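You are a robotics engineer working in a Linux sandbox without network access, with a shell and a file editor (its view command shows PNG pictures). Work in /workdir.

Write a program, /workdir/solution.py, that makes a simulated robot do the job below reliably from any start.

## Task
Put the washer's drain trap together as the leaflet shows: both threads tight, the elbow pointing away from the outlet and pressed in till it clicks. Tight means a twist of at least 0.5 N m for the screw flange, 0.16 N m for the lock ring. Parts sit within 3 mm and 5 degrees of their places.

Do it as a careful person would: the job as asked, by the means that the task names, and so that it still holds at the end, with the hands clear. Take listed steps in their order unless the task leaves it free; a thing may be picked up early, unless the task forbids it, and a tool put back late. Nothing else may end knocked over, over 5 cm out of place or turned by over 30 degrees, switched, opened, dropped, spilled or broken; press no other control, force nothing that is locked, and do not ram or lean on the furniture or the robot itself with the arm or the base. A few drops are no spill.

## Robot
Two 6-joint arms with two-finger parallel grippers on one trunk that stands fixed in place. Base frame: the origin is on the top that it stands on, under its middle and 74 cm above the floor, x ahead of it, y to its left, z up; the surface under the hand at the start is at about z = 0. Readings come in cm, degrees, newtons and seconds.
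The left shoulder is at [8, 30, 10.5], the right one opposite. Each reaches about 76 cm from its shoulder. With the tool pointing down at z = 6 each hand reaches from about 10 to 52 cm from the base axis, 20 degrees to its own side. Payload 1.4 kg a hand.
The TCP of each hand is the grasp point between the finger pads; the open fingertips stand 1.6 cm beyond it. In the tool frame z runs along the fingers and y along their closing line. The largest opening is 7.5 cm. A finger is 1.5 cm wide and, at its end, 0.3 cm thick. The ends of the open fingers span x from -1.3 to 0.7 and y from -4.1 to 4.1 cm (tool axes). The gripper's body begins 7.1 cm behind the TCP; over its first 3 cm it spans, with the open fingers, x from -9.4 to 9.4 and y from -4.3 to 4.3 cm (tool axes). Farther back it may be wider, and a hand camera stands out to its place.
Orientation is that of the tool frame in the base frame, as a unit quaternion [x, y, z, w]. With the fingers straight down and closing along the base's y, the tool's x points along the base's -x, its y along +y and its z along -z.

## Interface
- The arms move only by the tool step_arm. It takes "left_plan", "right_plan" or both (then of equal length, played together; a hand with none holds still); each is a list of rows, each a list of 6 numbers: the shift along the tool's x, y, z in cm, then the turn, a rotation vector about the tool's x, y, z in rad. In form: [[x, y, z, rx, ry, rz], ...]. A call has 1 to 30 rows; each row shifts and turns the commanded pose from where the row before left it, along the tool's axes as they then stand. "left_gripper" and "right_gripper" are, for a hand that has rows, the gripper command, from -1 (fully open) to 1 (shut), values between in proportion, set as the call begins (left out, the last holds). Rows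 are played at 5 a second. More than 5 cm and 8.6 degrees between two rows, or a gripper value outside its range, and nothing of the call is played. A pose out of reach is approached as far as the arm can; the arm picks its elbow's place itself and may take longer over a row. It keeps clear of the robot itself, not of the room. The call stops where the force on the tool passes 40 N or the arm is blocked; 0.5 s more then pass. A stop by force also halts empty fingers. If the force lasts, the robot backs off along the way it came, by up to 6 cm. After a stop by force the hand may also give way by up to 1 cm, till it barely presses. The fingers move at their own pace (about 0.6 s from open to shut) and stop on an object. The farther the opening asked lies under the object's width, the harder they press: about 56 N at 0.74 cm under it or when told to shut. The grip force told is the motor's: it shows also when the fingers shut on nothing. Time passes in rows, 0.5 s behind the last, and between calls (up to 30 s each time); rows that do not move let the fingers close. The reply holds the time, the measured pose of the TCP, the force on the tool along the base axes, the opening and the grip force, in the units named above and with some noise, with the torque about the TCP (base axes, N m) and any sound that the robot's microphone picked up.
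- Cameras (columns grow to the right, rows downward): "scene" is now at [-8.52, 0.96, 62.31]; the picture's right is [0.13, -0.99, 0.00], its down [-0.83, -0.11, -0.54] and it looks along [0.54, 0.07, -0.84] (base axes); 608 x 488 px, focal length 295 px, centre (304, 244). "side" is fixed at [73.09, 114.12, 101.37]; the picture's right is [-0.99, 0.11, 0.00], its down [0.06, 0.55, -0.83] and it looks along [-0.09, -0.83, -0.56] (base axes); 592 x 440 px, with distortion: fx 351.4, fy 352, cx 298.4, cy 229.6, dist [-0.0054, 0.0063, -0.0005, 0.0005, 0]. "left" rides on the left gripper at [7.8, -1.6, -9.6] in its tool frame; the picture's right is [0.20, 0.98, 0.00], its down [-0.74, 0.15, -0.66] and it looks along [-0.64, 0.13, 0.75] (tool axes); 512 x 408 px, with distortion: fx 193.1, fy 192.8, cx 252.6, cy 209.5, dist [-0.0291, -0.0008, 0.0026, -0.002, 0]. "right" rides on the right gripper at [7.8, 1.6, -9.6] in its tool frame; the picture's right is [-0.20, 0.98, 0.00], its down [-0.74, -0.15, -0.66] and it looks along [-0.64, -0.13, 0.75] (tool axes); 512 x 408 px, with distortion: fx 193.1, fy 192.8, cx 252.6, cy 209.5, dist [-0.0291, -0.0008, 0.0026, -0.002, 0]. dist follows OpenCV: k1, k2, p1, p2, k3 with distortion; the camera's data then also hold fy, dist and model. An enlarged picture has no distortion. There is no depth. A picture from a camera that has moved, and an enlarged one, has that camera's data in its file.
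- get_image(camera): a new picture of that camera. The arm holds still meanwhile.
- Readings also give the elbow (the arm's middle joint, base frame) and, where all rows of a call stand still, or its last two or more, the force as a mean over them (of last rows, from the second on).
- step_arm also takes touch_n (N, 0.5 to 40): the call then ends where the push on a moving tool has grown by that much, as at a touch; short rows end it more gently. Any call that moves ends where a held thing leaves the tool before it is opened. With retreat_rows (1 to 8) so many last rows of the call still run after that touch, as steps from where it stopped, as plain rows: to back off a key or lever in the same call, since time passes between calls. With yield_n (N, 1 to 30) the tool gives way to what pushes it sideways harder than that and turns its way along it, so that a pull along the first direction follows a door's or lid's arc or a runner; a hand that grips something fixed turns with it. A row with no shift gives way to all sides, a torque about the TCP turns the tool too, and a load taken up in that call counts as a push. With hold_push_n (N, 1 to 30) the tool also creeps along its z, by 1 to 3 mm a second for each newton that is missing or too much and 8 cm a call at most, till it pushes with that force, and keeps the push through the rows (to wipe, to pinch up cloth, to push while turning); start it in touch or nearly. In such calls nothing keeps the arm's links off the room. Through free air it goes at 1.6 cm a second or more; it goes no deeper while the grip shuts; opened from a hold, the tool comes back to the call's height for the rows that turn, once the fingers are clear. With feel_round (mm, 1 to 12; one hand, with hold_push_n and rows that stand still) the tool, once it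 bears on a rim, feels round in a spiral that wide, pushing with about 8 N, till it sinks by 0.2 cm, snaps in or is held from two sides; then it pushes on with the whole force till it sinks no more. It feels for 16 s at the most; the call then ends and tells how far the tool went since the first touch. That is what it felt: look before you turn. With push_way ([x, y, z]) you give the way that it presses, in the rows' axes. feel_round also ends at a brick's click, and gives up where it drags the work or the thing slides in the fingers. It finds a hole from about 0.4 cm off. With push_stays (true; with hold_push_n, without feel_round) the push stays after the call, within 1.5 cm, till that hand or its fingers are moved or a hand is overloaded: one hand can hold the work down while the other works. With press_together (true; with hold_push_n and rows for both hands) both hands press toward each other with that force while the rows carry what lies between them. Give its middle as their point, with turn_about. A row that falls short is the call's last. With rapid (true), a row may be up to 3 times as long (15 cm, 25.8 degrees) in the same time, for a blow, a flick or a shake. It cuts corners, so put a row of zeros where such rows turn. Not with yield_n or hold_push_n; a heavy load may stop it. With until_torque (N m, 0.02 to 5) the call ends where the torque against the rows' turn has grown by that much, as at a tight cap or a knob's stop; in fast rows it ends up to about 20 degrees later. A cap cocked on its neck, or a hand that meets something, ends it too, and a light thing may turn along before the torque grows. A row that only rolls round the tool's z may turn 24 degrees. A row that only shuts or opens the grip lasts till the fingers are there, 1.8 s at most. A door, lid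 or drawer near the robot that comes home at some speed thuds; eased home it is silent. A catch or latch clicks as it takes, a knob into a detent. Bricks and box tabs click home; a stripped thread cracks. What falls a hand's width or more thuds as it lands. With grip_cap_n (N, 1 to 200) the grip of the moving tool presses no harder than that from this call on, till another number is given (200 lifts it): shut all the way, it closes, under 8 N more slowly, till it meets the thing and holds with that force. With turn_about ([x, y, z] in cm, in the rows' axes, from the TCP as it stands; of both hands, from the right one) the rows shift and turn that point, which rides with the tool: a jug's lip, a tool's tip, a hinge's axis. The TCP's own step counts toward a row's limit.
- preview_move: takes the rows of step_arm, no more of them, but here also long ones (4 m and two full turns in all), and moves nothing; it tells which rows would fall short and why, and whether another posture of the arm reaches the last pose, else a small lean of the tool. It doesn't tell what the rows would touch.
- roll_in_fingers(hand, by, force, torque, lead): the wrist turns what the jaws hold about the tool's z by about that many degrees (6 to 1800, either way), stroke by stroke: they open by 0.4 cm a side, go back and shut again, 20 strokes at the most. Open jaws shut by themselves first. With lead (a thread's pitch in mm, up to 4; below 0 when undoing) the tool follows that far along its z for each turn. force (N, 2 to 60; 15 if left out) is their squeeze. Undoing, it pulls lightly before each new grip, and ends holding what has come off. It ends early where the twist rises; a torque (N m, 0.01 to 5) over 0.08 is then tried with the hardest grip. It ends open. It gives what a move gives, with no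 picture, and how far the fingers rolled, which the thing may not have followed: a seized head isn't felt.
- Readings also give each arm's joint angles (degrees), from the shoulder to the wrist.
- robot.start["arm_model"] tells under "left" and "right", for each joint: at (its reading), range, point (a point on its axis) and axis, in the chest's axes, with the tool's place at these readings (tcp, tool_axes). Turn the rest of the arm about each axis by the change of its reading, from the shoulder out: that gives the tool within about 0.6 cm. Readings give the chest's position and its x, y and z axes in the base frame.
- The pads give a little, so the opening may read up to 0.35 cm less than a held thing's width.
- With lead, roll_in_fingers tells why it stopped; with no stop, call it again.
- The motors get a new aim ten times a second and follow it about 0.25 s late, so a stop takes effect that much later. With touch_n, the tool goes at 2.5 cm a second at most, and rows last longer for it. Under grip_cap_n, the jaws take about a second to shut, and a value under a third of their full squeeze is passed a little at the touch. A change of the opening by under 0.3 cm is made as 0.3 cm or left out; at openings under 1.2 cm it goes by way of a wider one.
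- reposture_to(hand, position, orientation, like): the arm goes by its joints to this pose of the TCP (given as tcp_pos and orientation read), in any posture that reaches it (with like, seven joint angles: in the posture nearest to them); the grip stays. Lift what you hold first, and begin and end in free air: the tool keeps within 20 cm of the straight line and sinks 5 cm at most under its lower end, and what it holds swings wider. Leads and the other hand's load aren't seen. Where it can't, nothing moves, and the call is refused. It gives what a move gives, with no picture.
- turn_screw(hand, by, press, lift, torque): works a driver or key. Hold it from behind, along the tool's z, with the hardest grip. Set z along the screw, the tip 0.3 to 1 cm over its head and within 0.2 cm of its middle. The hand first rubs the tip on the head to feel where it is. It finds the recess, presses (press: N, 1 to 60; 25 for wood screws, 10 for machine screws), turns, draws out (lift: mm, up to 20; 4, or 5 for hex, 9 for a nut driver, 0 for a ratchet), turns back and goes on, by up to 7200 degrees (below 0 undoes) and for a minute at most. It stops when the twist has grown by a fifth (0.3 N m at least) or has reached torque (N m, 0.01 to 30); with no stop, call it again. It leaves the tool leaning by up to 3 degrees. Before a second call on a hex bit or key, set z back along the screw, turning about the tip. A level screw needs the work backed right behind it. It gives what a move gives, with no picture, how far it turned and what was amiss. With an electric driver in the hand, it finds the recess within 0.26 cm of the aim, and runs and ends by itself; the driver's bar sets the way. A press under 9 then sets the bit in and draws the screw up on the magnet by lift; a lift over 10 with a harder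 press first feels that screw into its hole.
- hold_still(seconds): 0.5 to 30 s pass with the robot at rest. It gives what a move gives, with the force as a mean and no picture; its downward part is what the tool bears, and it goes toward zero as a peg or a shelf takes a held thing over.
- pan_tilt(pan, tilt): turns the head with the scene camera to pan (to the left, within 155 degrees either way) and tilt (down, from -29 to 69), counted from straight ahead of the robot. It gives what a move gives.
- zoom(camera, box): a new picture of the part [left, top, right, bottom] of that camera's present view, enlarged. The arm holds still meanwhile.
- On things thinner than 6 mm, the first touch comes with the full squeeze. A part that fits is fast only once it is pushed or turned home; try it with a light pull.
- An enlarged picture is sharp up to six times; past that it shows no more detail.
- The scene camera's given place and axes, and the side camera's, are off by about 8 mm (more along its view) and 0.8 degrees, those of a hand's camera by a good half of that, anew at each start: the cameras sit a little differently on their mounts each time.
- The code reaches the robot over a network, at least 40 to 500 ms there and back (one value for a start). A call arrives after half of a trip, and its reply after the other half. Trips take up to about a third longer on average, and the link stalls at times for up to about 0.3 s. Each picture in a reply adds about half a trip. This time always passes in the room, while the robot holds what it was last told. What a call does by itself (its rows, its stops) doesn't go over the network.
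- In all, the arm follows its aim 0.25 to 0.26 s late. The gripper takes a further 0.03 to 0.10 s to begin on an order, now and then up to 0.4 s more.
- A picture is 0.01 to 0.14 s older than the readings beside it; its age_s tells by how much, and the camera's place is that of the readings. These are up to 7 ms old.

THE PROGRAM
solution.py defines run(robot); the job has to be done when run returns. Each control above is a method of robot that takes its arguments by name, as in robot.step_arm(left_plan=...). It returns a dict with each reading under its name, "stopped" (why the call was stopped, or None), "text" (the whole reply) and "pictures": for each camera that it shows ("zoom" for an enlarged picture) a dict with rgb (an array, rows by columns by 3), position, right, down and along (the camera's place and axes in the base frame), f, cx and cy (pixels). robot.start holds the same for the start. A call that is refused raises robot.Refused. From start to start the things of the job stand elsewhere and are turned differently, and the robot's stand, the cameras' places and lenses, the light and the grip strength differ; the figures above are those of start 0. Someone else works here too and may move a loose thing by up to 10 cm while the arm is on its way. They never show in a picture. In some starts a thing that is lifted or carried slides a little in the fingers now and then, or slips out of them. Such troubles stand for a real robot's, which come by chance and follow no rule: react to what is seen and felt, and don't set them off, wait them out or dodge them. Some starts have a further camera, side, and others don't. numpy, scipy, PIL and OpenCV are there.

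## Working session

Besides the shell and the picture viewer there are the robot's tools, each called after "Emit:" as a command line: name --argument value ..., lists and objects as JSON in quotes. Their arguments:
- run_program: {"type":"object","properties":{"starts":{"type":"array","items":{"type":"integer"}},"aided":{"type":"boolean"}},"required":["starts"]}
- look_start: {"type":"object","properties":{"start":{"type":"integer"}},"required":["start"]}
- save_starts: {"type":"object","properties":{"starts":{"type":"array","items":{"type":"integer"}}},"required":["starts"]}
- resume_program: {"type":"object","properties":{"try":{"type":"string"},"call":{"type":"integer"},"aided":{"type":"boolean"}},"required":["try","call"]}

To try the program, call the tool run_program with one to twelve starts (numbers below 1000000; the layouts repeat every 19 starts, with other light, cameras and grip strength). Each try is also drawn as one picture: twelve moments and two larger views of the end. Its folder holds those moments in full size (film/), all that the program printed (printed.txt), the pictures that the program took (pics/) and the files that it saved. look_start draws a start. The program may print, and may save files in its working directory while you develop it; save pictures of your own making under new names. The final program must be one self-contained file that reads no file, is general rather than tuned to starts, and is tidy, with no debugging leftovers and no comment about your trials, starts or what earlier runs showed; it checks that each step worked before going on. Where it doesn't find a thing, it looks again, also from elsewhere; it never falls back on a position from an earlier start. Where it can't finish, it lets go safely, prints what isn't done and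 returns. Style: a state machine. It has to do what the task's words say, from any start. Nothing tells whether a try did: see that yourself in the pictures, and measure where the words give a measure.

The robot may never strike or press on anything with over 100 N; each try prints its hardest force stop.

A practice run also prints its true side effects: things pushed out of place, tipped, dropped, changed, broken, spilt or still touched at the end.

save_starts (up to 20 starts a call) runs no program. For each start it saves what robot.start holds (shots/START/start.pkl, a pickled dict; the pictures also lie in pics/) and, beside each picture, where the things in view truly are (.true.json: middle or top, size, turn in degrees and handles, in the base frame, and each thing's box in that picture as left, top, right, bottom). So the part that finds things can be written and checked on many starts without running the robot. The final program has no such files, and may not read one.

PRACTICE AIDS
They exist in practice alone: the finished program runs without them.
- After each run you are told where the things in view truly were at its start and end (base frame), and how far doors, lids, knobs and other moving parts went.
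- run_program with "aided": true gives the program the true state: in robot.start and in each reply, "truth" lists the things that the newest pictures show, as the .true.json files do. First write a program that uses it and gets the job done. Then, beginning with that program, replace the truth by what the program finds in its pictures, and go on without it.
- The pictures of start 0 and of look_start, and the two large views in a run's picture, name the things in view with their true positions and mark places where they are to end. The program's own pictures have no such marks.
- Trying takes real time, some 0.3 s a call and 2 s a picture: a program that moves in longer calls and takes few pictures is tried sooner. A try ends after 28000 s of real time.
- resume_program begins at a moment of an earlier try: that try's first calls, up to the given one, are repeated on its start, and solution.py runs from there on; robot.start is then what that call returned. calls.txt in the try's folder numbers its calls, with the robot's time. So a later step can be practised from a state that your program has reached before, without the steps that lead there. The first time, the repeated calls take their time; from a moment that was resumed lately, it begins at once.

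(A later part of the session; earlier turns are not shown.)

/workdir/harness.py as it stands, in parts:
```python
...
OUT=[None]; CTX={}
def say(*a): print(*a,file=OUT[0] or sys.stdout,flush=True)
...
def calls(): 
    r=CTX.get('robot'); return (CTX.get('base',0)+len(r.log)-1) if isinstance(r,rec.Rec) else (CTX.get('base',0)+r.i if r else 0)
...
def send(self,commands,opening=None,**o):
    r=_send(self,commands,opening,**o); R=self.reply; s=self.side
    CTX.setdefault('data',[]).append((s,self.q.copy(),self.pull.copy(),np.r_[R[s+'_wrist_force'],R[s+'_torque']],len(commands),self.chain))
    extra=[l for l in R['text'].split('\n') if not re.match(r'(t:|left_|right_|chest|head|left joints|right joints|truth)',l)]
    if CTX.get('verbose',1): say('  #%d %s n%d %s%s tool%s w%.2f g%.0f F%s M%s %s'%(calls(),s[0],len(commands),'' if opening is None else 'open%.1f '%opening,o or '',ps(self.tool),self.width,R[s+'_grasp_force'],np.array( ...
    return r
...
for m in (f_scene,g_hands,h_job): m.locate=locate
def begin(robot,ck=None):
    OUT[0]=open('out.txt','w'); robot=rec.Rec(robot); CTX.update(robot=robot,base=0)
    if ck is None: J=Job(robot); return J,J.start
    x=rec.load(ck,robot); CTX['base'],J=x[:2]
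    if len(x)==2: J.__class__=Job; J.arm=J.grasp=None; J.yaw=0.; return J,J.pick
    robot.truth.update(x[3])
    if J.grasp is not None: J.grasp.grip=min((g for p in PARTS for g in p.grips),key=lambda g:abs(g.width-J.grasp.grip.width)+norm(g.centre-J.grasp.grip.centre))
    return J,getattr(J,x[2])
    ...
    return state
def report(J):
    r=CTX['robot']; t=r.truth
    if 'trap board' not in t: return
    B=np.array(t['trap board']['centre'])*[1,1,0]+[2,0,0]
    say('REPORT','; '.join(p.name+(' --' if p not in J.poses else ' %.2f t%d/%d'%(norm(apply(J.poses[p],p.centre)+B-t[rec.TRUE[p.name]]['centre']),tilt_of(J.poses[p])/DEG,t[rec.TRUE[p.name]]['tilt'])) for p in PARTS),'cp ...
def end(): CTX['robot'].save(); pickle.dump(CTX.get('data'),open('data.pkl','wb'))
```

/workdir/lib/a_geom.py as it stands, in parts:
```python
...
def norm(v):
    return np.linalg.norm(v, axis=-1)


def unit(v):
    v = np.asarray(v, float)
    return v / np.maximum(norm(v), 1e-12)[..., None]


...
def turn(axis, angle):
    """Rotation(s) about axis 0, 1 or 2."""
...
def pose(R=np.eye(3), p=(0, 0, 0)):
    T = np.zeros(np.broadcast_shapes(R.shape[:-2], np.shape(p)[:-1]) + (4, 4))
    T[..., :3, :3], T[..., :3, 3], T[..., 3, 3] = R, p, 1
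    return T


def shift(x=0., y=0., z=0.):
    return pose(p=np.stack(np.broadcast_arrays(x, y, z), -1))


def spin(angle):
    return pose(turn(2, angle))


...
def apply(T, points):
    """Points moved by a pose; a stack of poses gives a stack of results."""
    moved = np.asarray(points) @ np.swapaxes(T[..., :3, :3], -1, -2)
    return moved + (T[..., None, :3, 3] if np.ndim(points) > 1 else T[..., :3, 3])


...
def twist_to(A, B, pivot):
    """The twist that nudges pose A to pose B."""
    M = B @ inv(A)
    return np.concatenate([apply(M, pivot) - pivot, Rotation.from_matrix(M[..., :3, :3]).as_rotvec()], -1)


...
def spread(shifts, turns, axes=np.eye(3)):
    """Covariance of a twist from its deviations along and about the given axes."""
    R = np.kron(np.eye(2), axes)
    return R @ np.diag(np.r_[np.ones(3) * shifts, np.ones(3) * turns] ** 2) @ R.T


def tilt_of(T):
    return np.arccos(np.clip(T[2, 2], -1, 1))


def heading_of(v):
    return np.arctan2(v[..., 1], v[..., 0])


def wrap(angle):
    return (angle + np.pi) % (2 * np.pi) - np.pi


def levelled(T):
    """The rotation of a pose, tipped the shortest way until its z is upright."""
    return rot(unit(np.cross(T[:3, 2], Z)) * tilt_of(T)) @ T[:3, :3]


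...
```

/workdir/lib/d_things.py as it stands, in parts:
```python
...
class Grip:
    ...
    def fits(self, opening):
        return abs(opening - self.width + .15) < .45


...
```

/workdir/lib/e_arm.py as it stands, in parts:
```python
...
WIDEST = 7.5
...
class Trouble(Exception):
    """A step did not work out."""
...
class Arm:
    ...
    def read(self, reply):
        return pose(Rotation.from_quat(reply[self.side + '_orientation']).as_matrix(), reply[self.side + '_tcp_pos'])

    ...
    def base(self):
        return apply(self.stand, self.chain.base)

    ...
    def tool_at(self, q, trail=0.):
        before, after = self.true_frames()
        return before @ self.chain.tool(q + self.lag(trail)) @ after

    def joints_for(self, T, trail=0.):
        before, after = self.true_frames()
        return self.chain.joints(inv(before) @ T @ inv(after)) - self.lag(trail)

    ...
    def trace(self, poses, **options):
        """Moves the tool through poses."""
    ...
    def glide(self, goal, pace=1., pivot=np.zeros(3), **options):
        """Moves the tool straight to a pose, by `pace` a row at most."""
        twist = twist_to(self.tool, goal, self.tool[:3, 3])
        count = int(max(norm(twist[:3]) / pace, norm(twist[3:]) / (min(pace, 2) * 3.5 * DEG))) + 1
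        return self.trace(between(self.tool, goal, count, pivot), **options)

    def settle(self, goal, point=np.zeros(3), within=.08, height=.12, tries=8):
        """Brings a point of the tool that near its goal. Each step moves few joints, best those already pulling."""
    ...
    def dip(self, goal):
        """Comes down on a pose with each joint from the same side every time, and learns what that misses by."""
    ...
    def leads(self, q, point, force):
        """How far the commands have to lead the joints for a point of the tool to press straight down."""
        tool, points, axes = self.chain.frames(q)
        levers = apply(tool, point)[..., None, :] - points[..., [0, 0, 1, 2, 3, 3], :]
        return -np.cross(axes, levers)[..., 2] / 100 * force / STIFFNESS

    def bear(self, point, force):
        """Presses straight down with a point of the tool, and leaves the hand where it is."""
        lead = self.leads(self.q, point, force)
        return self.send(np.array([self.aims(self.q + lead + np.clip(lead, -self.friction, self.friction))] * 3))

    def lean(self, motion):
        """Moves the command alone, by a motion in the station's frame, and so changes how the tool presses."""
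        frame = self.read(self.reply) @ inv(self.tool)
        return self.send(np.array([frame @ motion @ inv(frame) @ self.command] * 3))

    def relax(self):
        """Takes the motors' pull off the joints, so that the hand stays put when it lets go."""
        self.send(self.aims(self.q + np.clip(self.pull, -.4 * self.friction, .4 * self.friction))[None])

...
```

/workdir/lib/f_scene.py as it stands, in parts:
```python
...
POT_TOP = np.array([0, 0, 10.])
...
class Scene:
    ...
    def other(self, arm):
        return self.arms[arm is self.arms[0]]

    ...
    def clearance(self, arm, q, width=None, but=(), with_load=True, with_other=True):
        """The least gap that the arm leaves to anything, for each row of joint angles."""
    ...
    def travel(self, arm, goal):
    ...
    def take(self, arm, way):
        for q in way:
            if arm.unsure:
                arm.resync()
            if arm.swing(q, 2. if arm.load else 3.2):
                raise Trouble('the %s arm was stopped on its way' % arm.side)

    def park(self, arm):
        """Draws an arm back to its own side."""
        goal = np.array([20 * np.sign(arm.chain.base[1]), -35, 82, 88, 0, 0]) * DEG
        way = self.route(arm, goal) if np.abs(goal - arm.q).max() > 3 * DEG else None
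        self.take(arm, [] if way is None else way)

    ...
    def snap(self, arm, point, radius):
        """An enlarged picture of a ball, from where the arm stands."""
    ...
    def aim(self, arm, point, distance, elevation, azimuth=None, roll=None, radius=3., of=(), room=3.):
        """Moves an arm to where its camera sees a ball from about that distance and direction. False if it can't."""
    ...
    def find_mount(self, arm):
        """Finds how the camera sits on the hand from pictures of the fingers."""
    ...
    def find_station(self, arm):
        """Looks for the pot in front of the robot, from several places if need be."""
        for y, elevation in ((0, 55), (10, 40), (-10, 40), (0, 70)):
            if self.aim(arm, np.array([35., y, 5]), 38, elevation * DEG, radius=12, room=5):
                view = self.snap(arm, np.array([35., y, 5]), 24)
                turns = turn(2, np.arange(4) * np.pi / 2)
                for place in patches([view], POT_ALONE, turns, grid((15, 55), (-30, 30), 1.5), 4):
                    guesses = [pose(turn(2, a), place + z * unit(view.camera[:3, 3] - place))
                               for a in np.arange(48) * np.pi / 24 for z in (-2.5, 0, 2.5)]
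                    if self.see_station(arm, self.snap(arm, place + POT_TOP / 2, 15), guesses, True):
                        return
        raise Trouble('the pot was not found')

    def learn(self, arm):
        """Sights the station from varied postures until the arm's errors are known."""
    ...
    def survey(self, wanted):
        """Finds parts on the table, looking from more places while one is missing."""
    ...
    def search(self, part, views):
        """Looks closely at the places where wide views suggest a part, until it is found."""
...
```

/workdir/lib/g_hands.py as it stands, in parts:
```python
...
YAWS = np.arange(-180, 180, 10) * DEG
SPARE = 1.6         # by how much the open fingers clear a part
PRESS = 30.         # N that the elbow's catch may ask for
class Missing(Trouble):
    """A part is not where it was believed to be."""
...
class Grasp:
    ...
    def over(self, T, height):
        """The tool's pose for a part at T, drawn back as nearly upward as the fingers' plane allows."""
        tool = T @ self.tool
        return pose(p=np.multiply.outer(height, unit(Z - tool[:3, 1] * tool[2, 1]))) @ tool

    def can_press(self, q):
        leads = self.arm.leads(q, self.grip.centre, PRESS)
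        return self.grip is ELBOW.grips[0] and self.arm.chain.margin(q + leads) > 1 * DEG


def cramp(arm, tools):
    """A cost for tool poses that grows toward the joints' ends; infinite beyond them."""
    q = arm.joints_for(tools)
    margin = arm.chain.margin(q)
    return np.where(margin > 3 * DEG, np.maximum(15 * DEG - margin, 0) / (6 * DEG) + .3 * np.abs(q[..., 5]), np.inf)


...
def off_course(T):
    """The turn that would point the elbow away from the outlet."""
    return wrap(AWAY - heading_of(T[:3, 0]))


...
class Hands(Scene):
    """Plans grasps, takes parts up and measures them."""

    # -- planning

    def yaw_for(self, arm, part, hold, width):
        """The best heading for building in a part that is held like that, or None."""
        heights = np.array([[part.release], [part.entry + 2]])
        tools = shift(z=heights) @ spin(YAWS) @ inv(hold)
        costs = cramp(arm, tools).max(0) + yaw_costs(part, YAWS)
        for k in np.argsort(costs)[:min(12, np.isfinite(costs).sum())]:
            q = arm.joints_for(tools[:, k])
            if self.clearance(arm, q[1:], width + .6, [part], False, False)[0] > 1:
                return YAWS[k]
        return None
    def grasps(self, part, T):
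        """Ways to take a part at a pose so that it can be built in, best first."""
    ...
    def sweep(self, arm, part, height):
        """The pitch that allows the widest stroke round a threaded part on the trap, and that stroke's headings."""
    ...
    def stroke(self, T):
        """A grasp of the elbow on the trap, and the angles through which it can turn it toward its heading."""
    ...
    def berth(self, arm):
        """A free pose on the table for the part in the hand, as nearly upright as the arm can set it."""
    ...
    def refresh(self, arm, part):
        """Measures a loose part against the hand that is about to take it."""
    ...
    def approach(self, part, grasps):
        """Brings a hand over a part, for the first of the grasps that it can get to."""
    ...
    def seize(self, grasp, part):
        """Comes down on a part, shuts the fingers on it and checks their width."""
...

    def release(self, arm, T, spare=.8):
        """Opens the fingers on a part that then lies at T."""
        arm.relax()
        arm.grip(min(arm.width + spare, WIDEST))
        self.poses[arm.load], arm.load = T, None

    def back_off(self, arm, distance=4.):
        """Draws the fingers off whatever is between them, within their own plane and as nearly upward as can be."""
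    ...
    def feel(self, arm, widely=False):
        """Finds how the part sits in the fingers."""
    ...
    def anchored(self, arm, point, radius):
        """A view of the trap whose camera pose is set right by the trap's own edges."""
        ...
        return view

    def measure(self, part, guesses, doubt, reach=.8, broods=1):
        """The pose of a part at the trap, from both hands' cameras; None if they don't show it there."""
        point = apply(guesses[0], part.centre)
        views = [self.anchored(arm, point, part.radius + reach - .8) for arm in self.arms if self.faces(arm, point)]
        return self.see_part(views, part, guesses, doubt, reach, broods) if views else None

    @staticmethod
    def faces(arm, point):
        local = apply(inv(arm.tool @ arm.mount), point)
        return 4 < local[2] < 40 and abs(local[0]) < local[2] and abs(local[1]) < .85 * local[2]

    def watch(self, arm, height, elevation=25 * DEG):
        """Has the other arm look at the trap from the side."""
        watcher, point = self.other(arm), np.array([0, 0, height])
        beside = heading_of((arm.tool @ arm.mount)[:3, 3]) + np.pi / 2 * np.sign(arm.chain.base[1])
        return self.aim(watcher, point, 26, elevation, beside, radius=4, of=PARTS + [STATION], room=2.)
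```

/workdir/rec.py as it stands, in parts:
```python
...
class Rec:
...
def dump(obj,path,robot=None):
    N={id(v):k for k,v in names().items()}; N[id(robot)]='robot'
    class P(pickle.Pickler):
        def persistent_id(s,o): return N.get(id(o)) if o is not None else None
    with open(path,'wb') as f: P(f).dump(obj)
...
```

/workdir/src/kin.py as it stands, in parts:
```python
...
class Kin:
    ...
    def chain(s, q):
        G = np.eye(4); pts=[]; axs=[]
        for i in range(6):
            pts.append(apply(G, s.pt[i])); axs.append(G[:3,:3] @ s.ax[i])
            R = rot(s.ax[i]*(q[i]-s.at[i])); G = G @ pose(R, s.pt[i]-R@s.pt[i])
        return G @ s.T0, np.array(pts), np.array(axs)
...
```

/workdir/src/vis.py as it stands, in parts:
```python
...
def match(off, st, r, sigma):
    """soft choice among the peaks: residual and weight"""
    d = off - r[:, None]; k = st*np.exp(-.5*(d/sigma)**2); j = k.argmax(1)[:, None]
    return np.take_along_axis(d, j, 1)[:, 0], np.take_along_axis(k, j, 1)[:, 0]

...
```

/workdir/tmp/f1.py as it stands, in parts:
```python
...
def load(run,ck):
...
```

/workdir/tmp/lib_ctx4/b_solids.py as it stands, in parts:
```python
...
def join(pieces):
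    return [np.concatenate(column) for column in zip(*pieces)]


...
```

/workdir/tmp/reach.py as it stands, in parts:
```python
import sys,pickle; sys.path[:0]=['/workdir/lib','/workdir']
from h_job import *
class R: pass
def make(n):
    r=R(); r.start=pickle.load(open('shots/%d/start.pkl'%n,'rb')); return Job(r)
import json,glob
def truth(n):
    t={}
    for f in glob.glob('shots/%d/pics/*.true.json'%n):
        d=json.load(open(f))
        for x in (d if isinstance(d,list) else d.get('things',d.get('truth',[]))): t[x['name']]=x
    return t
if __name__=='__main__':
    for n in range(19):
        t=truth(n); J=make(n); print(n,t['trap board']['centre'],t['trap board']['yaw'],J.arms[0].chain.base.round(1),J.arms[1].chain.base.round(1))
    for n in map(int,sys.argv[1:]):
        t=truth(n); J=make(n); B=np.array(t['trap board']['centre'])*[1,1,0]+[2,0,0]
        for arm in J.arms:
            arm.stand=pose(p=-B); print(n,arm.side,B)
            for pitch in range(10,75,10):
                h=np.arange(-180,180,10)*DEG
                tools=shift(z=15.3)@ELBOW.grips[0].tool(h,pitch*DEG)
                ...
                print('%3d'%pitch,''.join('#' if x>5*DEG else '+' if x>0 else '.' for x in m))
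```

```bash
cd /workdir; cat > lib/h_job.py <<'E'
from g_hands import *


# --------------------------------------------------------------------------------------------------------------- job

PATIENCE = 12       # setbacks borne with one part
LEAD = .2           # of both threads


def proud(part, T, height):
    """How far the higher side of a part stands above a height, or its axis off the trap's."""
    return max(T[2, 3] - height + norm(part.skin[:, :2]).min() * tilt_of(T), norm(T[:2, 3]) - .1, 4 * tilt_of(T))


class Job(Hands):
    """The state machine. Each state is a method that returns the next one, or None at the end."""

    def __init__(self, robot):
        super().__init__(robot)
        self.grasp, self.yaw, self.ready, self.faults = None, 0., False, []
        self.last = np.zeros(3)     # where the part in work was last known to be
        self.begin_part()

    def begin_part(self):
        self.setbacks = self.fumbles = self.catches = self.strokes = 0
        self.turned, self.axis = 0., np.zeros(3)
        self.placed = False         # it rests on the trap
        self.fast = False           # its thread is tight, or it has clicked

    @property
    def part(self):
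        return PARTS[len(self.built)]

    def step(self, state):
        try:
            return state()
        except (Trouble, self.robot.Refused) as trouble:
            return self.after(trouble, self.recover if self.ready else self.get_bearings)

    def after(self, setback, state):
        """The state to go on with after a setback."""
        print('Setback: %s.' % setback)
        self.setbacks += 1 if self.ready else 4
        return state if self.setbacks <= PATIENCE else self.give_up

    # -- getting to know the place

    def start(self):
        for arm in self.arms:
            arm.glide(pose(turn(1, -15 * DEG) @ arm.tool[:3, :3], arm.tool[:3, 3] + [-3, 0, 7]), 2.)
        for arm in self.arms:
            self.find_mount(arm)
        return self.get_bearings

    def get_bearings(self):
        for arm in self.arms:
            if not self.station_known:
                self.park(self.other(arm))
                self.find_station(arm)
        if not self.station_known:
            raise Trouble('the pot was not found')
        for arm in self.arms:
            self.park(self.other(arm))
            self.learn(arm)
        self.survey(PARTS)
        self.ready, self.setbacks = True, 0
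        return self.pick

    def find_again(self):
        """Looks for the part round where it last was, then everywhere."""
        arm, part, place = self.arm, self.part, self.last * [1, 1, 0]
        self.poses.pop(part, None)
        self.rise(arm)
        self.keep_above = 11.
        self.placed = norm(place) < 7 and self.search_trap(arm, part)
        if not self.placed and self.aim(arm, place, 30, 70 * DEG, radius=8, of=[STATION] + PARTS):
            self.search(part, [self.snap(arm, place, 20)])
        if part not in self.poses:
            self.survey([part])
        self.keep_above = 0.
        if part not in self.poses:
            self.placed = self.search_trap(arm, part)
        if part not in self.poses:
            self.setbacks += 4
            raise Missing('the %s was not found' % part.name)
        return self.check if self.placed else self.pick

    # -- bringing a part to its place

    def pick(self):
        part = self.part
        if part not in self.poses:
            return self.find_again
        self.last = apply(self.poses[part], part.centre)
        self.grasp = self.approach(part, self.grasps(part, self.poses[part]))
        self.seize(self.grasp, part)
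        self.placed, self.fumbles = False, 0
        self.lift(self.arm)
        self.feel(self.arm)
        return self.carry

    def tool_for(self, height):
        """The tool's pose for the part at a height on the trap's axis; after each catch it aims a little elsewhere."""
        aside = turn(2, 2.4 * self.catches)[:, 0] * min(.05 * self.catches, .13)
        return pose(p=aside + height * Z) @ spin(self.yaw) @ inv(self.arm.hold)

    def carry(self):
        arm, part = self.arm, self.part
        self.yaw = self.yaw_for(arm, part, arm.hold, arm.width)
        if self.yaw is None:
            return self.after('the %s sits badly in the fingers' % part.name, self.set_down)
        self.travel(arm, arm.joints_for(self.tool_for(part.entry + 2)))
        self.feel(arm)
        self.watch(arm, part.entry)
        self.gauge()
        arm.bias = np.zeros(6)
        return self.align

    def gauge(self):
        """Measures the part in the hand against the trap."""
        arm, part = self.arm, self.part
        T = self.measure(part, [arm.tool @ arm.hold], spread(.2, 2 * DEG))
        if T is None:
            raise Missing('the %s is not seen in the fingers' % part.name)
        arm.hold = inv(arm.tool) @ T
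        return T

    def align(self):
        """Has the part hover right over its place."""
        arm, part = self.arm, self.part
        height, within = part.entry + .45, .25 if part is CUP else .08
        for attempt in range(6):
            goal = self.tool_for(height) @ arm.hold
            for _ in range(3):
                arm.dip(self.tool_for(height))
                if norm((arm.tool @ arm.hold - goal)[:2, 3]) < within + .02:
                    break
            T = self.gauge()
            if norm((T - goal)[:2, 3]) < within + .02 * (1 + attempt) and tilt_of(T) < (1.5 + .3 * attempt) * DEG:
                return self.insert
        raise Trouble('the %s could not be lined up' % part.name)

    def insert(self):
        """Lowers the part by stages and sees that it follows."""
        arm, part = self.arm, self.part
        z, more = (arm.tool @ arm.hold)[2, 3], 0.
        for stage in range(6):
            height = max(z - 3.5 if stage else part.entry - .8, part.release - .15)
            goal = self.tool_for(height - more) if stage else shift(z=height - z) @ arm.tool
            arm.glide(goal, .3, arm.hold[:3, 3], touching=True)
            T = self.gauge()
            if tilt_of(T) < 5 * DEG and T[2, 3] < part.release + .25:
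                return self.let_go
            if tilt_of(T) > 5 * DEG or stage and z - T[2, 3] < .15:
                break
            z, more = T[2, 3], np.clip(T[2, 3] - height, 0, .4)
        self.lift(arm, 0.)
        self.catches += 1
        return self.after('the %s caught on its way in' % part.name, self.align if self.catches % 5 else self.set_down)

    def let_go(self):
        self.placed, self.turned = True, 0.
        self.release(self.arm, self.arm.tool @ self.arm.hold)
        return self.withdraw

    def withdraw(self):
        self.last = apply(self.poses[self.part], self.part.centre)
        self.back_off(self.arm, 5.)
        return self.check

    def check(self):
        """Sees how the part sits on the trap, and what is left to do with it."""
        part = self.part
        home = shift(z=part.seat) @ pose(levelled(self.poses[part]))
        T = self.measure(part, [self.poses[part], home], spread(.2, 2 * DEG), 1., 2)
        if T is None:
            self.placed = False
            raise Missing('the %s is not seen on the trap' % part.name)
        self.poses[part] = T
        if part is ELBOW and proud(part, T, part.release) < .45:
            return self.next_part if self.fast and abs(off_course(T)) < 3 * DEG else self.point
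        if part.twist and not self.fast and (self.turned > np.pi or proud(part, T, part.release) < .3):
            return self.reach_round
        if part is GASKET and .2 + .03 * self.strokes < proud(part, T, part.seat) < 1.2 and self.strokes < 4:
            return self.nudge_gasket
        if proud(part, T, part.seat) < (.33 if part is GASKET else .45):
            return self.next_part
        if self.fast:
            self.faults.append('the %s is fast but seems not to be home' % part.name)
            return self.next_part
        self.strokes = 0
        return self.after('the %s is not in its place' % part.name, self.pick)

    def next_part(self):
        part = self.part
        if part is not ELBOW:
            self.poses[part] = shift(z=part.seat)
        self.built.append(part)
        self.begin_part()
        return self.finish if part is PARTS[-1] else self.pick

    def nudge_gasket(self):
        """Pushes a gasket that hangs on the pot's lip from its low side, with the shut fingertips."""
        T, options = self.poses[GASKET], []
        low = unit((T[:3, 2] * 10 + T[:3, 3]) * [1, 1, 0])
        for arm, grip in product(self.arms, GASKET.grips):
            tools = shift(z=GASKET.seat - .5) @ grip.tools
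            off = np.abs(wrap(heading_of(apply(tools, grip.centre)) - heading_of(low)))
            tools = pose(p=1.5 * low) @ tools
            costs = grip.costs + cramp(arm, tools) + cramp(arm, shift(z=3.) @ tools) + off / (8 * DEG)
            options += [(costs[k], arm, tools[k], grip) for k in np.argsort(costs)[:20] if costs[k] < np.inf]
        for _, arm, tool, grip in sorted(options, key=lambda option: option[0]):
            if self.clearance(arm, arm.joints_for(tool[None]), 0., [GASKET], with_other=False) > .2:
                break
        else:
            raise Trouble('no way to push the gasket')
        self.arm, self.strokes = arm, self.strokes + 1
        self.park(self.other(arm))
        arm.grip(0., 10)
        self.travel(arm, arm.joints_for(shift(z=3.) @ tool))
        tool = arm.tool @ arm.mount @ inv(self.anchored(arm, POT_TOP, GASKET.radius).camera) @ tool
        arm.glide(shift(z=.4) @ tool, .5)
        arm.settle(tool, grip.centre, .2, .2)
        arm.glide(pose(p=-1.15 * low) @ tool, .3, touching=True)
        arm.glide(tool, .5)
        arm.glide(shift(z=3.) @ tool, opening=WIDEST)
        self.watch(arm, GASKET.seat)
        return self.check

    # -- threads

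    @property
    def level(self):
        return max(self.part.release - LEAD * self.turned / (2 * np.pi), self.part.seat)

    def reach_round(self):
        """Puts the open fingers round the threaded part."""
        arm, part, grip = self.arm, self.part, self.part.grips[0]
        self.poses[part] = shift(z=self.level)
        self.park(self.other(arm))
        pitch, headings = self.sweep(arm, part, self.level)
        self.grasp = Grasp(arm, grip, grip.tool(np.median(headings), pitch))
        arm.grip(WIDEST)
        self.approach(part, [self.grasp])
        self.refresh(arm, part)
        self.axis = self.poses[part][:3, 3] - self.level * Z
        self.poses[part] = shift(z=self.level)
        arm.glide(pose(p=self.axis) @ self.grasp.over(self.poses[part], .2), .7)
        return self.screw

    def screw(self):
        """Turns the part by one stroke."""
        arm, part, grip = self.arm, self.part, self.part.grips[0]
        if self.turned > 2 * np.pi * (2 + (part.release - part.seat) / LEAD):
            self.turned = 0.
            raise Trouble('the thread of the %s does not take' % part.name)
        pitch, headings = self.sweep(arm, part, self.level)
        centre = pose(p=self.axis + self.level * Z)
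        now = headings.mean() + wrap(heading_of(arm.tool[:3, 1]) - np.pi / 2 - headings.mean())
        arm.trace(shift(z=.1) @ centre @ grip.tool(np.linspace(now, headings[0], 14)[1:], pitch))
        arm.settle(centre @ grip.tool(headings[0], pitch), grip.centre, .2, .25, 4)
        arm.grip(0, part.force)
        if not grip.fits(arm.width):
            raise Trouble('the fingers did not take the %s' % part.name)
        first = arm.tool
        stopped = self.swivel(headings[1:] - headings[0], self.axis, until_torque=part.twist)
        self.turned -= wrap(twist_to(first, arm.tool, self.axis)[5] + np.pi / 2) - np.pi / 2
        if stopped:
            return self.tighten
        arm.relax()
        arm.grip(WIDEST)
        return self.screw

    def swivel(self, angles, axis, **options):
        """Turns the hand about an upright axis."""
        poses = pose(p=axis) @ spin(angles) @ pose(p=-axis) @ self.arm.tool
        return self.arm.trace(poses, touching=True, **options)

    def tighten(self):
        """Leans into the turn and feels whether the thread holds its twist."""
        arm, part = self.arm, self.part
        for _ in range(10):
            arm.lean(spin(-1 * DEG))
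            self.fast = arm.reply[arm.side + '_torque'][2] > part.twist + .15
            if self.fast:
                break
        arm.relax()
        arm.grip(WIDEST)
        self.poses[part] = shift(z=self.level)
        return self.withdraw if self.fast else self.screw

    # -- the elbow

    def point(self):
        """Turns the elbow in the bush as far toward its heading as one grasp allows."""
        self.strokes += 1
        if self.strokes > 10:
            return self.give_up
        self.grasp, angles = self.stroke(self.poses[ELBOW])
        self.approach(ELBOW, [self.grasp])
        self.seize(self.grasp, ELBOW)
        arm = self.arm
        self.swivel(angles[1:], (arm.tool @ arm.hold)[:3, 3])
        if abs(off_course(arm.tool @ arm.hold)) < 12 * DEG and self.grasp.can_press(arm.q):
            return self.press
        self.release(arm, arm.tool @ arm.hold, SPARE)
        return self.withdraw

    def press(self):
        """Sets the elbow's heading by sight, then presses harder and harder until it clicks."""
        arm = self.arm
        self.watch(arm, ELBOW.seat + 4, 45 * DEG)
        for _ in range(6):
            T = self.gauge()
            if abs(off_course(T)) < 1 * DEG:
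                break
            self.swivel(off_course(T) * np.array([.5, 1]), T[:3, 3])
        on_axis, arm.clicked, force = apply(arm.hold, 4 * Z), False, 0.
        while not (self.fast or arm.clicked) and force < PRESS:
            force += 5
            arm.bear(on_axis, force)
        for share in (.6, .3, 0.):
            arm.bear(on_axis, share * force)
        self.fast |= arm.clicked
        self.release(arm, arm.tool @ arm.hold, SPARE)
        return self.withdraw

    # -- trouble and the end

    def recover(self):
        """Sees what the hand holds, gets it free and takes the work up again."""
        arm = self.arm
        arm.relax()
        if arm.load:
            self.last = apply(arm.tool @ arm.hold, arm.load.centre)
            if self.placed:
                self.release(arm, arm.tool @ arm.hold)
            elif arm.width < .3:
                arm.load = None
            else:
                self.fumbles += 1
                with suppress(Trouble):
                    self.lift(arm, 1.)
                    self.feel(arm, widely=True)
                return self.carry if self.fumbles < 3 else self.set_down
        if arm.opening < arm.width + .3:
            arm.grip(min(arm.width + 1, WIDEST))
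        with suppress(Trouble):
            self.back_off(arm)
        return self.check if self.placed else self.find_again

    def set_down(self):
        """Puts the part on a free spot, to take it anew."""
        arm = self.arm
        T = self.berth(arm)
        self.park(self.other(arm))
        self.travel(arm, arm.joints_for(shift(z=3.) @ T @ inv(arm.hold)))
        arm.glide(T @ inv(arm.hold), .4, touching=True)
        self.last = apply(T, arm.load.centre)
        self.release(arm, T)
        self.back_off(arm)
        return self.find_again

    def give_up(self):
        self.faults.append('not built in: ' + ', '.join(part.name for part in PARTS[len(self.built):]))
        with suppress(Trouble, self.robot.Refused):
            if self.arm.load and not self.placed:
                self.set_down()
        with suppress(Trouble, self.robot.Refused):
            if self.arm.opening < self.arm.width + .3:
                self.arm.relax()
                self.arm.grip(min(self.arm.width + 1, WIDEST))
                self.arm.load = None
                self.back_off(self.arm)
        return self.finish

    def finish(self):
        for arm in (self.other(self.arm), self.arm):
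            with suppress(Trouble, self.robot.Refused):
                self.park(arm)
        print('Not done: %s.' % '; '.join(self.faults) if self.faults else 'The drain trap is put together.')
        return None


def run(robot):
    job = Job(robot)
    state = job.start
    while state:
        state = job.step(state)
E
python3 - <<'E'
def sub(path,a,b):
    s=open(path).read(); assert s.count(a)==1,(path,a); open(path,'w').write(s.replace(a,b))
g='/workdir/lib/g_hands.py'
sub(g,'''    """Plans grasps, takes parts up and measures them."""
''','''    """Plans grasps, takes parts up and measures them."""

    def __init__(self, robot):
        super().__init__(robot)
        self.arm = self.arms[0]     # the one at work
''')
sub(g,'''    def release(self, arm, T, spare=.8):''','''    def lift(self, arm, height=3.5):
        """Raises the part in the hand by a height, and at least clear of the trap if it is there."""
        T = arm.tool @ arm.hold
        if norm(T[:2, 3]) < 5:
            height = max(height, arm.load.entry + 1.2 - T[2, 3])
        if arm.glide(shift(z=height) @ arm.tool, .6):
            raise Trouble('the %s arm was stopped in lifting' % arm.side)

    def rise(self, arm):
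        """Raises an empty hand above the things on the table, by the shoulder alone."""
        q = arm.q - np.outer(np.arange(0, 50, 2) * DEG, np.eye(6)[1])
        self.take(arm, [q[min((arm.tool_at(q)[:, 2, 3] < 14).sum(), len(q) - 1)]])

    def release(self, arm, T, spare=.8):''')
sub(g,'''    @staticmethod
    def faces''','''    def search_trap(self, arm, part):
        """Looks for a part in or on the trap."""
        self.park(self.other(arm))
        self.aim(arm, part.entry * Z, 24, 60 * DEG, radius=5, of=PARTS + [STATION])
        self.watch(arm, part.entry, 35 * DEG)
        guesses = [shift(z=z) @ spin(yaw) for z in (part.entry, part.release, part.seat)
                   for yaw in (YAWS[::3] if part is ELBOW else [0.])]
        T = self.measure(part, guesses, spread(.6, 10 * DEG), 2.5, 5)
        if T is not None:
            self.poses[part] = T
        return T is not None

    @staticmethod
    def faces''')
f='/workdir/lib/f_scene.py'
sub(f,"""                        return
        raise Trouble('the pot was not found')
""","""                        return
""")
h='/workdir/harness.py'
s=open(h).read()
a=s.index("def begin("); b=s.index("def report(")
s=s[:a]+'''def _print(*a):
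    say('PRINT',*a); __builtins__['print'](*a) if isinstance(__builtins__,dict) else __builtins__.print(*a)
    if sys.exc_info()[0]: say('   at',' < '.join('%s:%d'%(f.name,f.lineno) for f in traceback.extract_tb(sys.exc_info()[2])[:0:-1]))
h_job.print=_print
def begin(robot,ck=None):
    OUT[0]=open('out.txt','w'); robot=rec.Rec(robot); CTX.update(robot=robot,base=0)
    J=Job(robot)
    if ck is None: return J,J.start
    x=rec.load(ck,robot); CTX['base'],K=x[:2]
    for a,b in zip(K.arms,J.arms): a.__dict__={**b.__dict__,**a.__dict__}
    if 'ready' not in K.__dict__: J.ready=True
    J.__dict__.update({k:v for k,v in K.__dict__.items() if v is not None})
    if len(x)==2: return J,J.pick
    robot.truth.update(x[3])
    if J.grasp is not None: J.grasp.grip=min((g for p in PARTS for g in p.grips),key=lambda g:abs(g.width-J.grasp.grip.width)+norm(g.centre-J.grasp.grip.centre)+abs(g.aside-J.grasp.grip.aside))
    return J,getattr(J,x[2])
def mark(J,state):
    r=CTX['robot']; name=J.part.name.replace(' ','') if len(J.built)<8 else 'end'
    say('== #%d %s %s cpu%.0f wall%.0f t%.0f'%(calls(),name,state.__name__,time.process_time(),time.time()-T0,max(a.reply['t'] for a in J.arms)))
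    rec.dump((calls(),J,state.__name__,r.truth),'ck_%04d_%s_%s.pkl'%(calls(),name,state.__name__),r)
T0=time.time()
def drive(J,state,until=lambda J,s:False):
    try:
        while state:
            mark(J,state)
            if until(J,state): break
            state=J.step(state)
    except Exception: say(traceback.format_exc()); print('CRASH')
    return state
'''+s[b:]
s=s.replace("""if not re.match(r'(t:|left_|right_|chest|head|left joints|right joints|truth)',l)]""","""if not re.match(r'(t:|left_|right_|chest|head|left joints|right joints|truth)',l)]""")
open(h,'w').write(s)
E
cat > tmp/cover.py <<'E'
import sys; sys.path[:0]=['/workdir/tmp']
from reach import *
import time
for n in (0,1,2,3,4,12,14):
    t=truth(n); B=np.array(t['trap board']['centre'])*[1,1,0]+[2,0,0]; J=make(n); J.station_known=True; J.keep_above=0
    for arm in J.arms:
        arm.stand=pose(p=-B); arm.q=np.array([20*np.sign(arm.chain.base[1]),-35,82,88,0,0])*DEG
    for p in PARTS[:-1]: J.poses[p]=shift(z=p.seat)
    for y0 in (82,170,0,-90):
        T=shift(z=15.35)@spin(y0*DEG); out=[]; t0=time.time()
        try:
            for k in range(5):
                J.poses[ELBOW]=T; g,a=J.stroke(T); T=spin(a[-1])@T; tool=T@g.tool; q=g.arm.joints_for(tool)
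                ok=abs(off_course(T))<.1 and g.can_press(q)
                out.append('%s p%.0f h%.0f %+.0f%s'%(g.arm.side[0],180-tilt_of(tool)/DEG,heading_of(tool[:3,2])/DEG,a[-1]/DEG,' lead%s q%s'%((g.arm.leads(q,g.grip.centre,30)/DEG).round(0)[1:],(q/DEG).round(0)[1:]) if ok else ''))
                if ok: break
        except Trouble as e: out.append(str(e))
        print(n,B[:2],y0,' | '.join(out),'%.1fs'%(time.time()-t0))
E
python3 tmp/cover.py
```

```text
0 [36.5  7. ] 82 l p62 h30 +128 | r p37 h90 +60 lead[10.  7. 14.  8. -0.] q[ 30.  39.  83. -26. -40.] 0.1s
0 [36.5  7. ] 170 r p57 h90 +100 lead[10.  8. 22. 12. -0.] q[ 15.  72.  50. -41. -34.] 0.0s
0 [36.5  7. ] 0 l p32 h-90 -90 lead[ 8.  6.  9. -8.  0.] q[15. 58. 89. 27. 55.] 0.0s
0 [36.5  7. ] -90 l p37 h-90 +0 lead[  8.   7.  10. -10.   0.] q[13. 63. 85. 32. 56.] 0.0s
1 [36.5 -3. ] 82 r p72 h-25 -107 | l p37 h-90 -65 lead[ 9.  7. 14. -8.  0.] q[25. 47. 82. 27. 43.] 0.0s
1 [36.5 -3. ] 170 r p37 h90 +100 lead[ 8.  7. 11. 10.  0.] q[ 15.  60.  83. -31. -52.] 0.0s
1 [36.5 -3. ] 0 l p37 h-90 -90 lead[ 9.  7. 14. -8.  0.] q[25. 47. 82. 27. 43.] 0.0s
1 [36.5 -3. ] -90 r p37 h90 +0 lead[ 8.  7. 11. 10.  0.] q[ 15.  60.  83. -31. -52.] 0.0s
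2 [36.5 -3. ] 82 r p72 h-25 -107 | l p37 h-90 -65 lead[ 9.  7. 14. -8.  0.] q[25. 47. 82. 27. 43.] 0.0s
2 [36.5 -3. ] 170 r p37 h90 +100 lead[ 8.  7. 11. 10. -0.] q[ 15.  59.  83. -31. -52.] 0.0s
2 [36.5 -3. ] 0 l p37 h-90 -90 lead[ 9.  7. 14. -8.  0.] q[25. 47. 82. 27. 43.] 0.0s
2 [36.5 -3. ] -90 r p37 h90 +0 lead[ 8.  7. 11. 10. -0.] q[ 15.  59.  83. -31. -52.] 0.0s
3 [36.5  7. ] 82 l p62 h30 +128 | r p37 h90 +60 lead[10.  7. 14.  8.  0.] q[ 30.  39.  83. -26. -40.] 0.0s
3 [36.5  7. ] 170 r p57 h90 +100 lead[10.  8. 22. 12.  0.] q[ 15.  72.  50. -41. -34.] 0.0s
3 [36.5  7. ] 0 l p32 h-90 -90 lead[ 8.  6.  9. -8.  0.] q[15. 58. 90. 27. 56.] 0.0s
3 [36.5  7. ] -90 l p37 h-90 +0 lead[  8.   6.  10. -10.   0.] q[13. 63. 85. 32. 56.] 0.0s
4 [36.5 -8. ] 82 r p62 h-31 -113 | l p42 h-90 -59 lead[10.  7. 17. -9. -0.] q[29. 43. 76. 29. 37.] 0.0s
4 [36.5 -8. ] 170 r p32 h90 +100 lead[8. 6. 8. 8. 0.] q[ 13.  60.  91. -28. -59.] 0.0s
4 [36.5 -8. ] 0 l p47 h-90 -90 lead[ 10.   8.  19. -10.  -0.] q[24. 53. 67. 32. 36.] 0.0s
4 [36.5 -8. ] -90 r p37 h90 +0 lead[ 7.  6.  9. 11.  0.] q[ 11.  64.  87. -33. -60.] 0.0s
12 [31.5 -3. ] 82 r p57 h-22 -104 | l p32 h-90 -68 lead[ 9.  7. 13. -6. -0.] q[19. 54. 83. 21. 38.] 0.0s
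12 [31.5 -3. ] 170 r p37 h90 +100 lead[ 7.  7. 13.  9.  0.] q[  5.  72.  78. -29. -46.] 0.0s
12 [31.5 -3. ] 0 l p37 h-90 -90 lead[ 9.  7. 15. -8. -0.] q[15. 61. 76. 25. 38.] 0.0s
12 [31.5 -3. ] -90 r p27 h90 +0 lead[7. 6. 9. 5. 0.] q[ 12.  61.  88. -20. -46.] 0.0s
14 [31.5  7. ] 82 l p52 h21 +119 | r p32 h90 +69 lead[ 9.  7. 13.  6. -0.] q[ 25.  46.  84. -20. -35.] 0.0s
14 [31.5  7. ] 170 r p62 h90 +100 lead[ 9.  9. 25. 11. -0.] q[  3.  89.  36. -41. -27.] 0.0s
14 [31.5  7. ] 0 l p27 h-90 -90 lead[ 7.  6.  8. -6. -0.] q[ 8. 66. 89. 21. 50.] 0.0s
14 [31.5  7. ] -90 l p27 h-90 +0 lead[ 7.  6.  8. -6. -0.] q[ 8. 66. 89. 21. 50.] 0.0s
```

```bash
cd /workdir; cat > solution.py <<'E'
import sys; sys.path.insert(0,'/workdir')
from harness import *
def run(robot):
    J,s=begin(robot,'/workdir/runs/031_start0/ck_0744_elbow_let_go.pkl')
    drive(J,s)
    report(J)
    end()
E
```

```text
(no output)
```

Emit:
resume_program --try "031_start0" --call 744 --aided true

```text
start 0: the program crashed; ended at 987 s after 0 calls; force stops 0; side effects: dt elbow is still touched; picture: runs/034_start0/film.png
truly, at the start (base frame, cm): water seal cup middle [44.9, -10.6, 3.7], turned 0.0 degrees; flange gasket middle [40.0, 28.0, 2.4], turned -90.0 degrees; odour pipe middle [40.5, -20.3, 5.6], turned -37.0 degrees; lint basket middle [25.0, 19.5, 3.6], turned -90.0 degrees; rubber bush middle [13.9, 19.7, 1.1], turned -38.0 degrees; screw flange middle [28.5, -15.8, 3.3], turned -90.0 degrees; lock ring middle [21.9, 32.3, 2.6], turned -96.0 degrees; hose elbow middle [16.3, 5.0, 1.7], turned 36.0 degrees; yellow t-shirt middle [35.0, -48.1, 0.2], its own corners (two of the hem, then the upper outer ends) [[51.7, -25.0, 0.2], [18.4, -25.0, 0.2], [9.8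, -59.6, 0.3], [60.2, -59.6, 0.3]], the middle of its top edge [35.0, -68.4, 0.2], 100% lying open; trap pot middle [36.5, 7.6, 5.5], turned -90.0 degrees; trap board middle [34.5, 7.0, 1.5], turned -90.0 degrees; trap leaflet middle [62.7, 10.8, 13.3], turned -94.0 degrees
truly, at the end (base frame, cm): flange gasket middle [36.5, 6.9, 10.0], turned -47.0 degrees; rubber bush middle [36.6, 6.9, 16.1], turned -55.0 degrees; screw flange middle [36.5, 7.0, 11.5], turned -75.0 degrees; lock ring middle [36.5, 7.0, 14.7], turned -149.0 degrees; hose elbow middle [36.9, 9.0, 18.4], turned 82.0 degrees; trap pot middle [36.5, 7.6, 5.5], turned -91.0 degrees; trap board middle [34.5, 7.0, 1.5], turned -90.0 degrees; trap leaflet middle [62.7, 10.8, 13.3], turned -94.0 degrees
Traceback (most recent call last):
  File "solution.py", line 4, in run
    J,s=begin(robot,'/workdir/runs/031_start0/ck_0744_elbow_let_go.pkl')
        ~~~~~^^^^^^^^^^^^^^^^^^^^^^^^^^^^^^^^^^^^^^^^^^^^^^^^^^^^^^^^^^^
  File "/workdir/harness.py", line 41, in begin
    J=Job(robot)
  File "/workdir/lib/h_job.py", line 19, in __init__
    super().__init__(robot)
    ~~~~~~~~~~~~~~~~^^^^^^^
  File "/workdir/lib/g_hands.py", line 59, in __init__
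    super().__init__(robot)
    ~~~~~~~~~~~~~~~~^^^^^^^
  File "/workdir/lib/f_scene.py", line 80, in __init__
    self.arms = [Arm(robot, 'left'), Arm(robot, 'right')]
                 ~~~^^^^^^^^^^^^^^^
  File "/workdir/lib/e_arm.py", line 92, in __init__
    self.lens = robot.start['pictures'][side]
                ~~~~~~~~~~~~~~~~~~~~~~~^^^^^^
KeyError: 'left'
```

```bash
cd /workdir; python3 - <<'E'
s=open('harness.py').read()
s=s.replace("""    J=Job(robot)
    if ck is None: return J,J.start
""","""    if ck is None: J=Job(robot); return J,J.start
    keep=robot.start; robot.start=pickle.load(open('/workdir/shots/0/start.pkl','rb')); J=Job(robot); robot.start=keep
""")
open('harness.py','w').write(s)
E
```

```text
(no output)
```

Emit:
resume_program --try "031_start0" --call 744 --aided true

```text
start 0: the program ran to its end; ended at 1475 s after 445 calls; force stops 0; side effects: none; picture: runs/035_start0/film.png
truly, at the start (base frame, cm): water seal cup middle [44.9, -10.6, 3.7], turned 0.0 degrees; flange gasket middle [40.0, 28.0, 2.4], turned -90.0 degrees; odour pipe middle [40.5, -20.3, 5.6], turned -37.0 degrees; lint basket middle [25.0, 19.5, 3.6], turned -90.0 degrees; rubber bush middle [13.9, 19.7, 1.1], turned -38.0 degrees; screw flange middle [28.5, -15.8, 3.3], turned -90.0 degrees; lock ring middle [21.9, 32.3, 2.6], turned -96.0 degrees; hose elbow middle [16.3, 5.0, 1.7], turned 36.0 degrees; yellow t-shirt middle [35.0, -48.1, 0.2], its own corners (two of the hem, then the upper outer ends) [[51.7, -25.0, 0.2], [18.4, -25.0, 0.2], [9.8, -59.6, 0.3], [60.2, -59.6, 0.3]], the middle of its top edge [35.0, -68.4, 0.2], 100% lying open; trap pot middle [36.5, 7.6, 5.5], turned -90.0 degrees; trap board middle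 [34.5, 7.0, 1.5], turned -90.0 degrees; trap leaflet middle [62.7, 10.8, 13.3], turned -94.0 degrees
truly, at the end (base frame, cm): flange gasket middle [36.6, 7.0, 10.0], turned -47.0 degrees; rubber bush middle [36.7, 7.1, 16.1], turned -47.0 degrees; screw flange middle [36.6, 7.0, 11.5], turned -75.0 degrees; lock ring middle [36.6, 7.0, 14.7], turned -149.0 degrees; hose elbow middle [36.6, 4.9, 18.2], turned -90.0 degrees; yellow t-shirt middle [35.0, -48.1, 0.2], its own corners (two of the hem, then the upper outer ends) [[51.7, -25.0, 0.2], [18.4, -25.0, 0.2], [9.8, -59.6, 0.3], [60.2, -59.6, 0.3]], the middle of its top edge [35.0, -68.4, 0.2], 100% lying open; trap pot middle [36.6, 7.6, 5.5], turned -91.0 degrees; trap board middle [34.6, 7.0, 1.5], turned -90.0 degrees
Setback: the elbow is not in its place.
Setback: the fingers did not take the elbow.
Setback: no room for the fingers at the elbow.
Not done: not built in: elbow.
```

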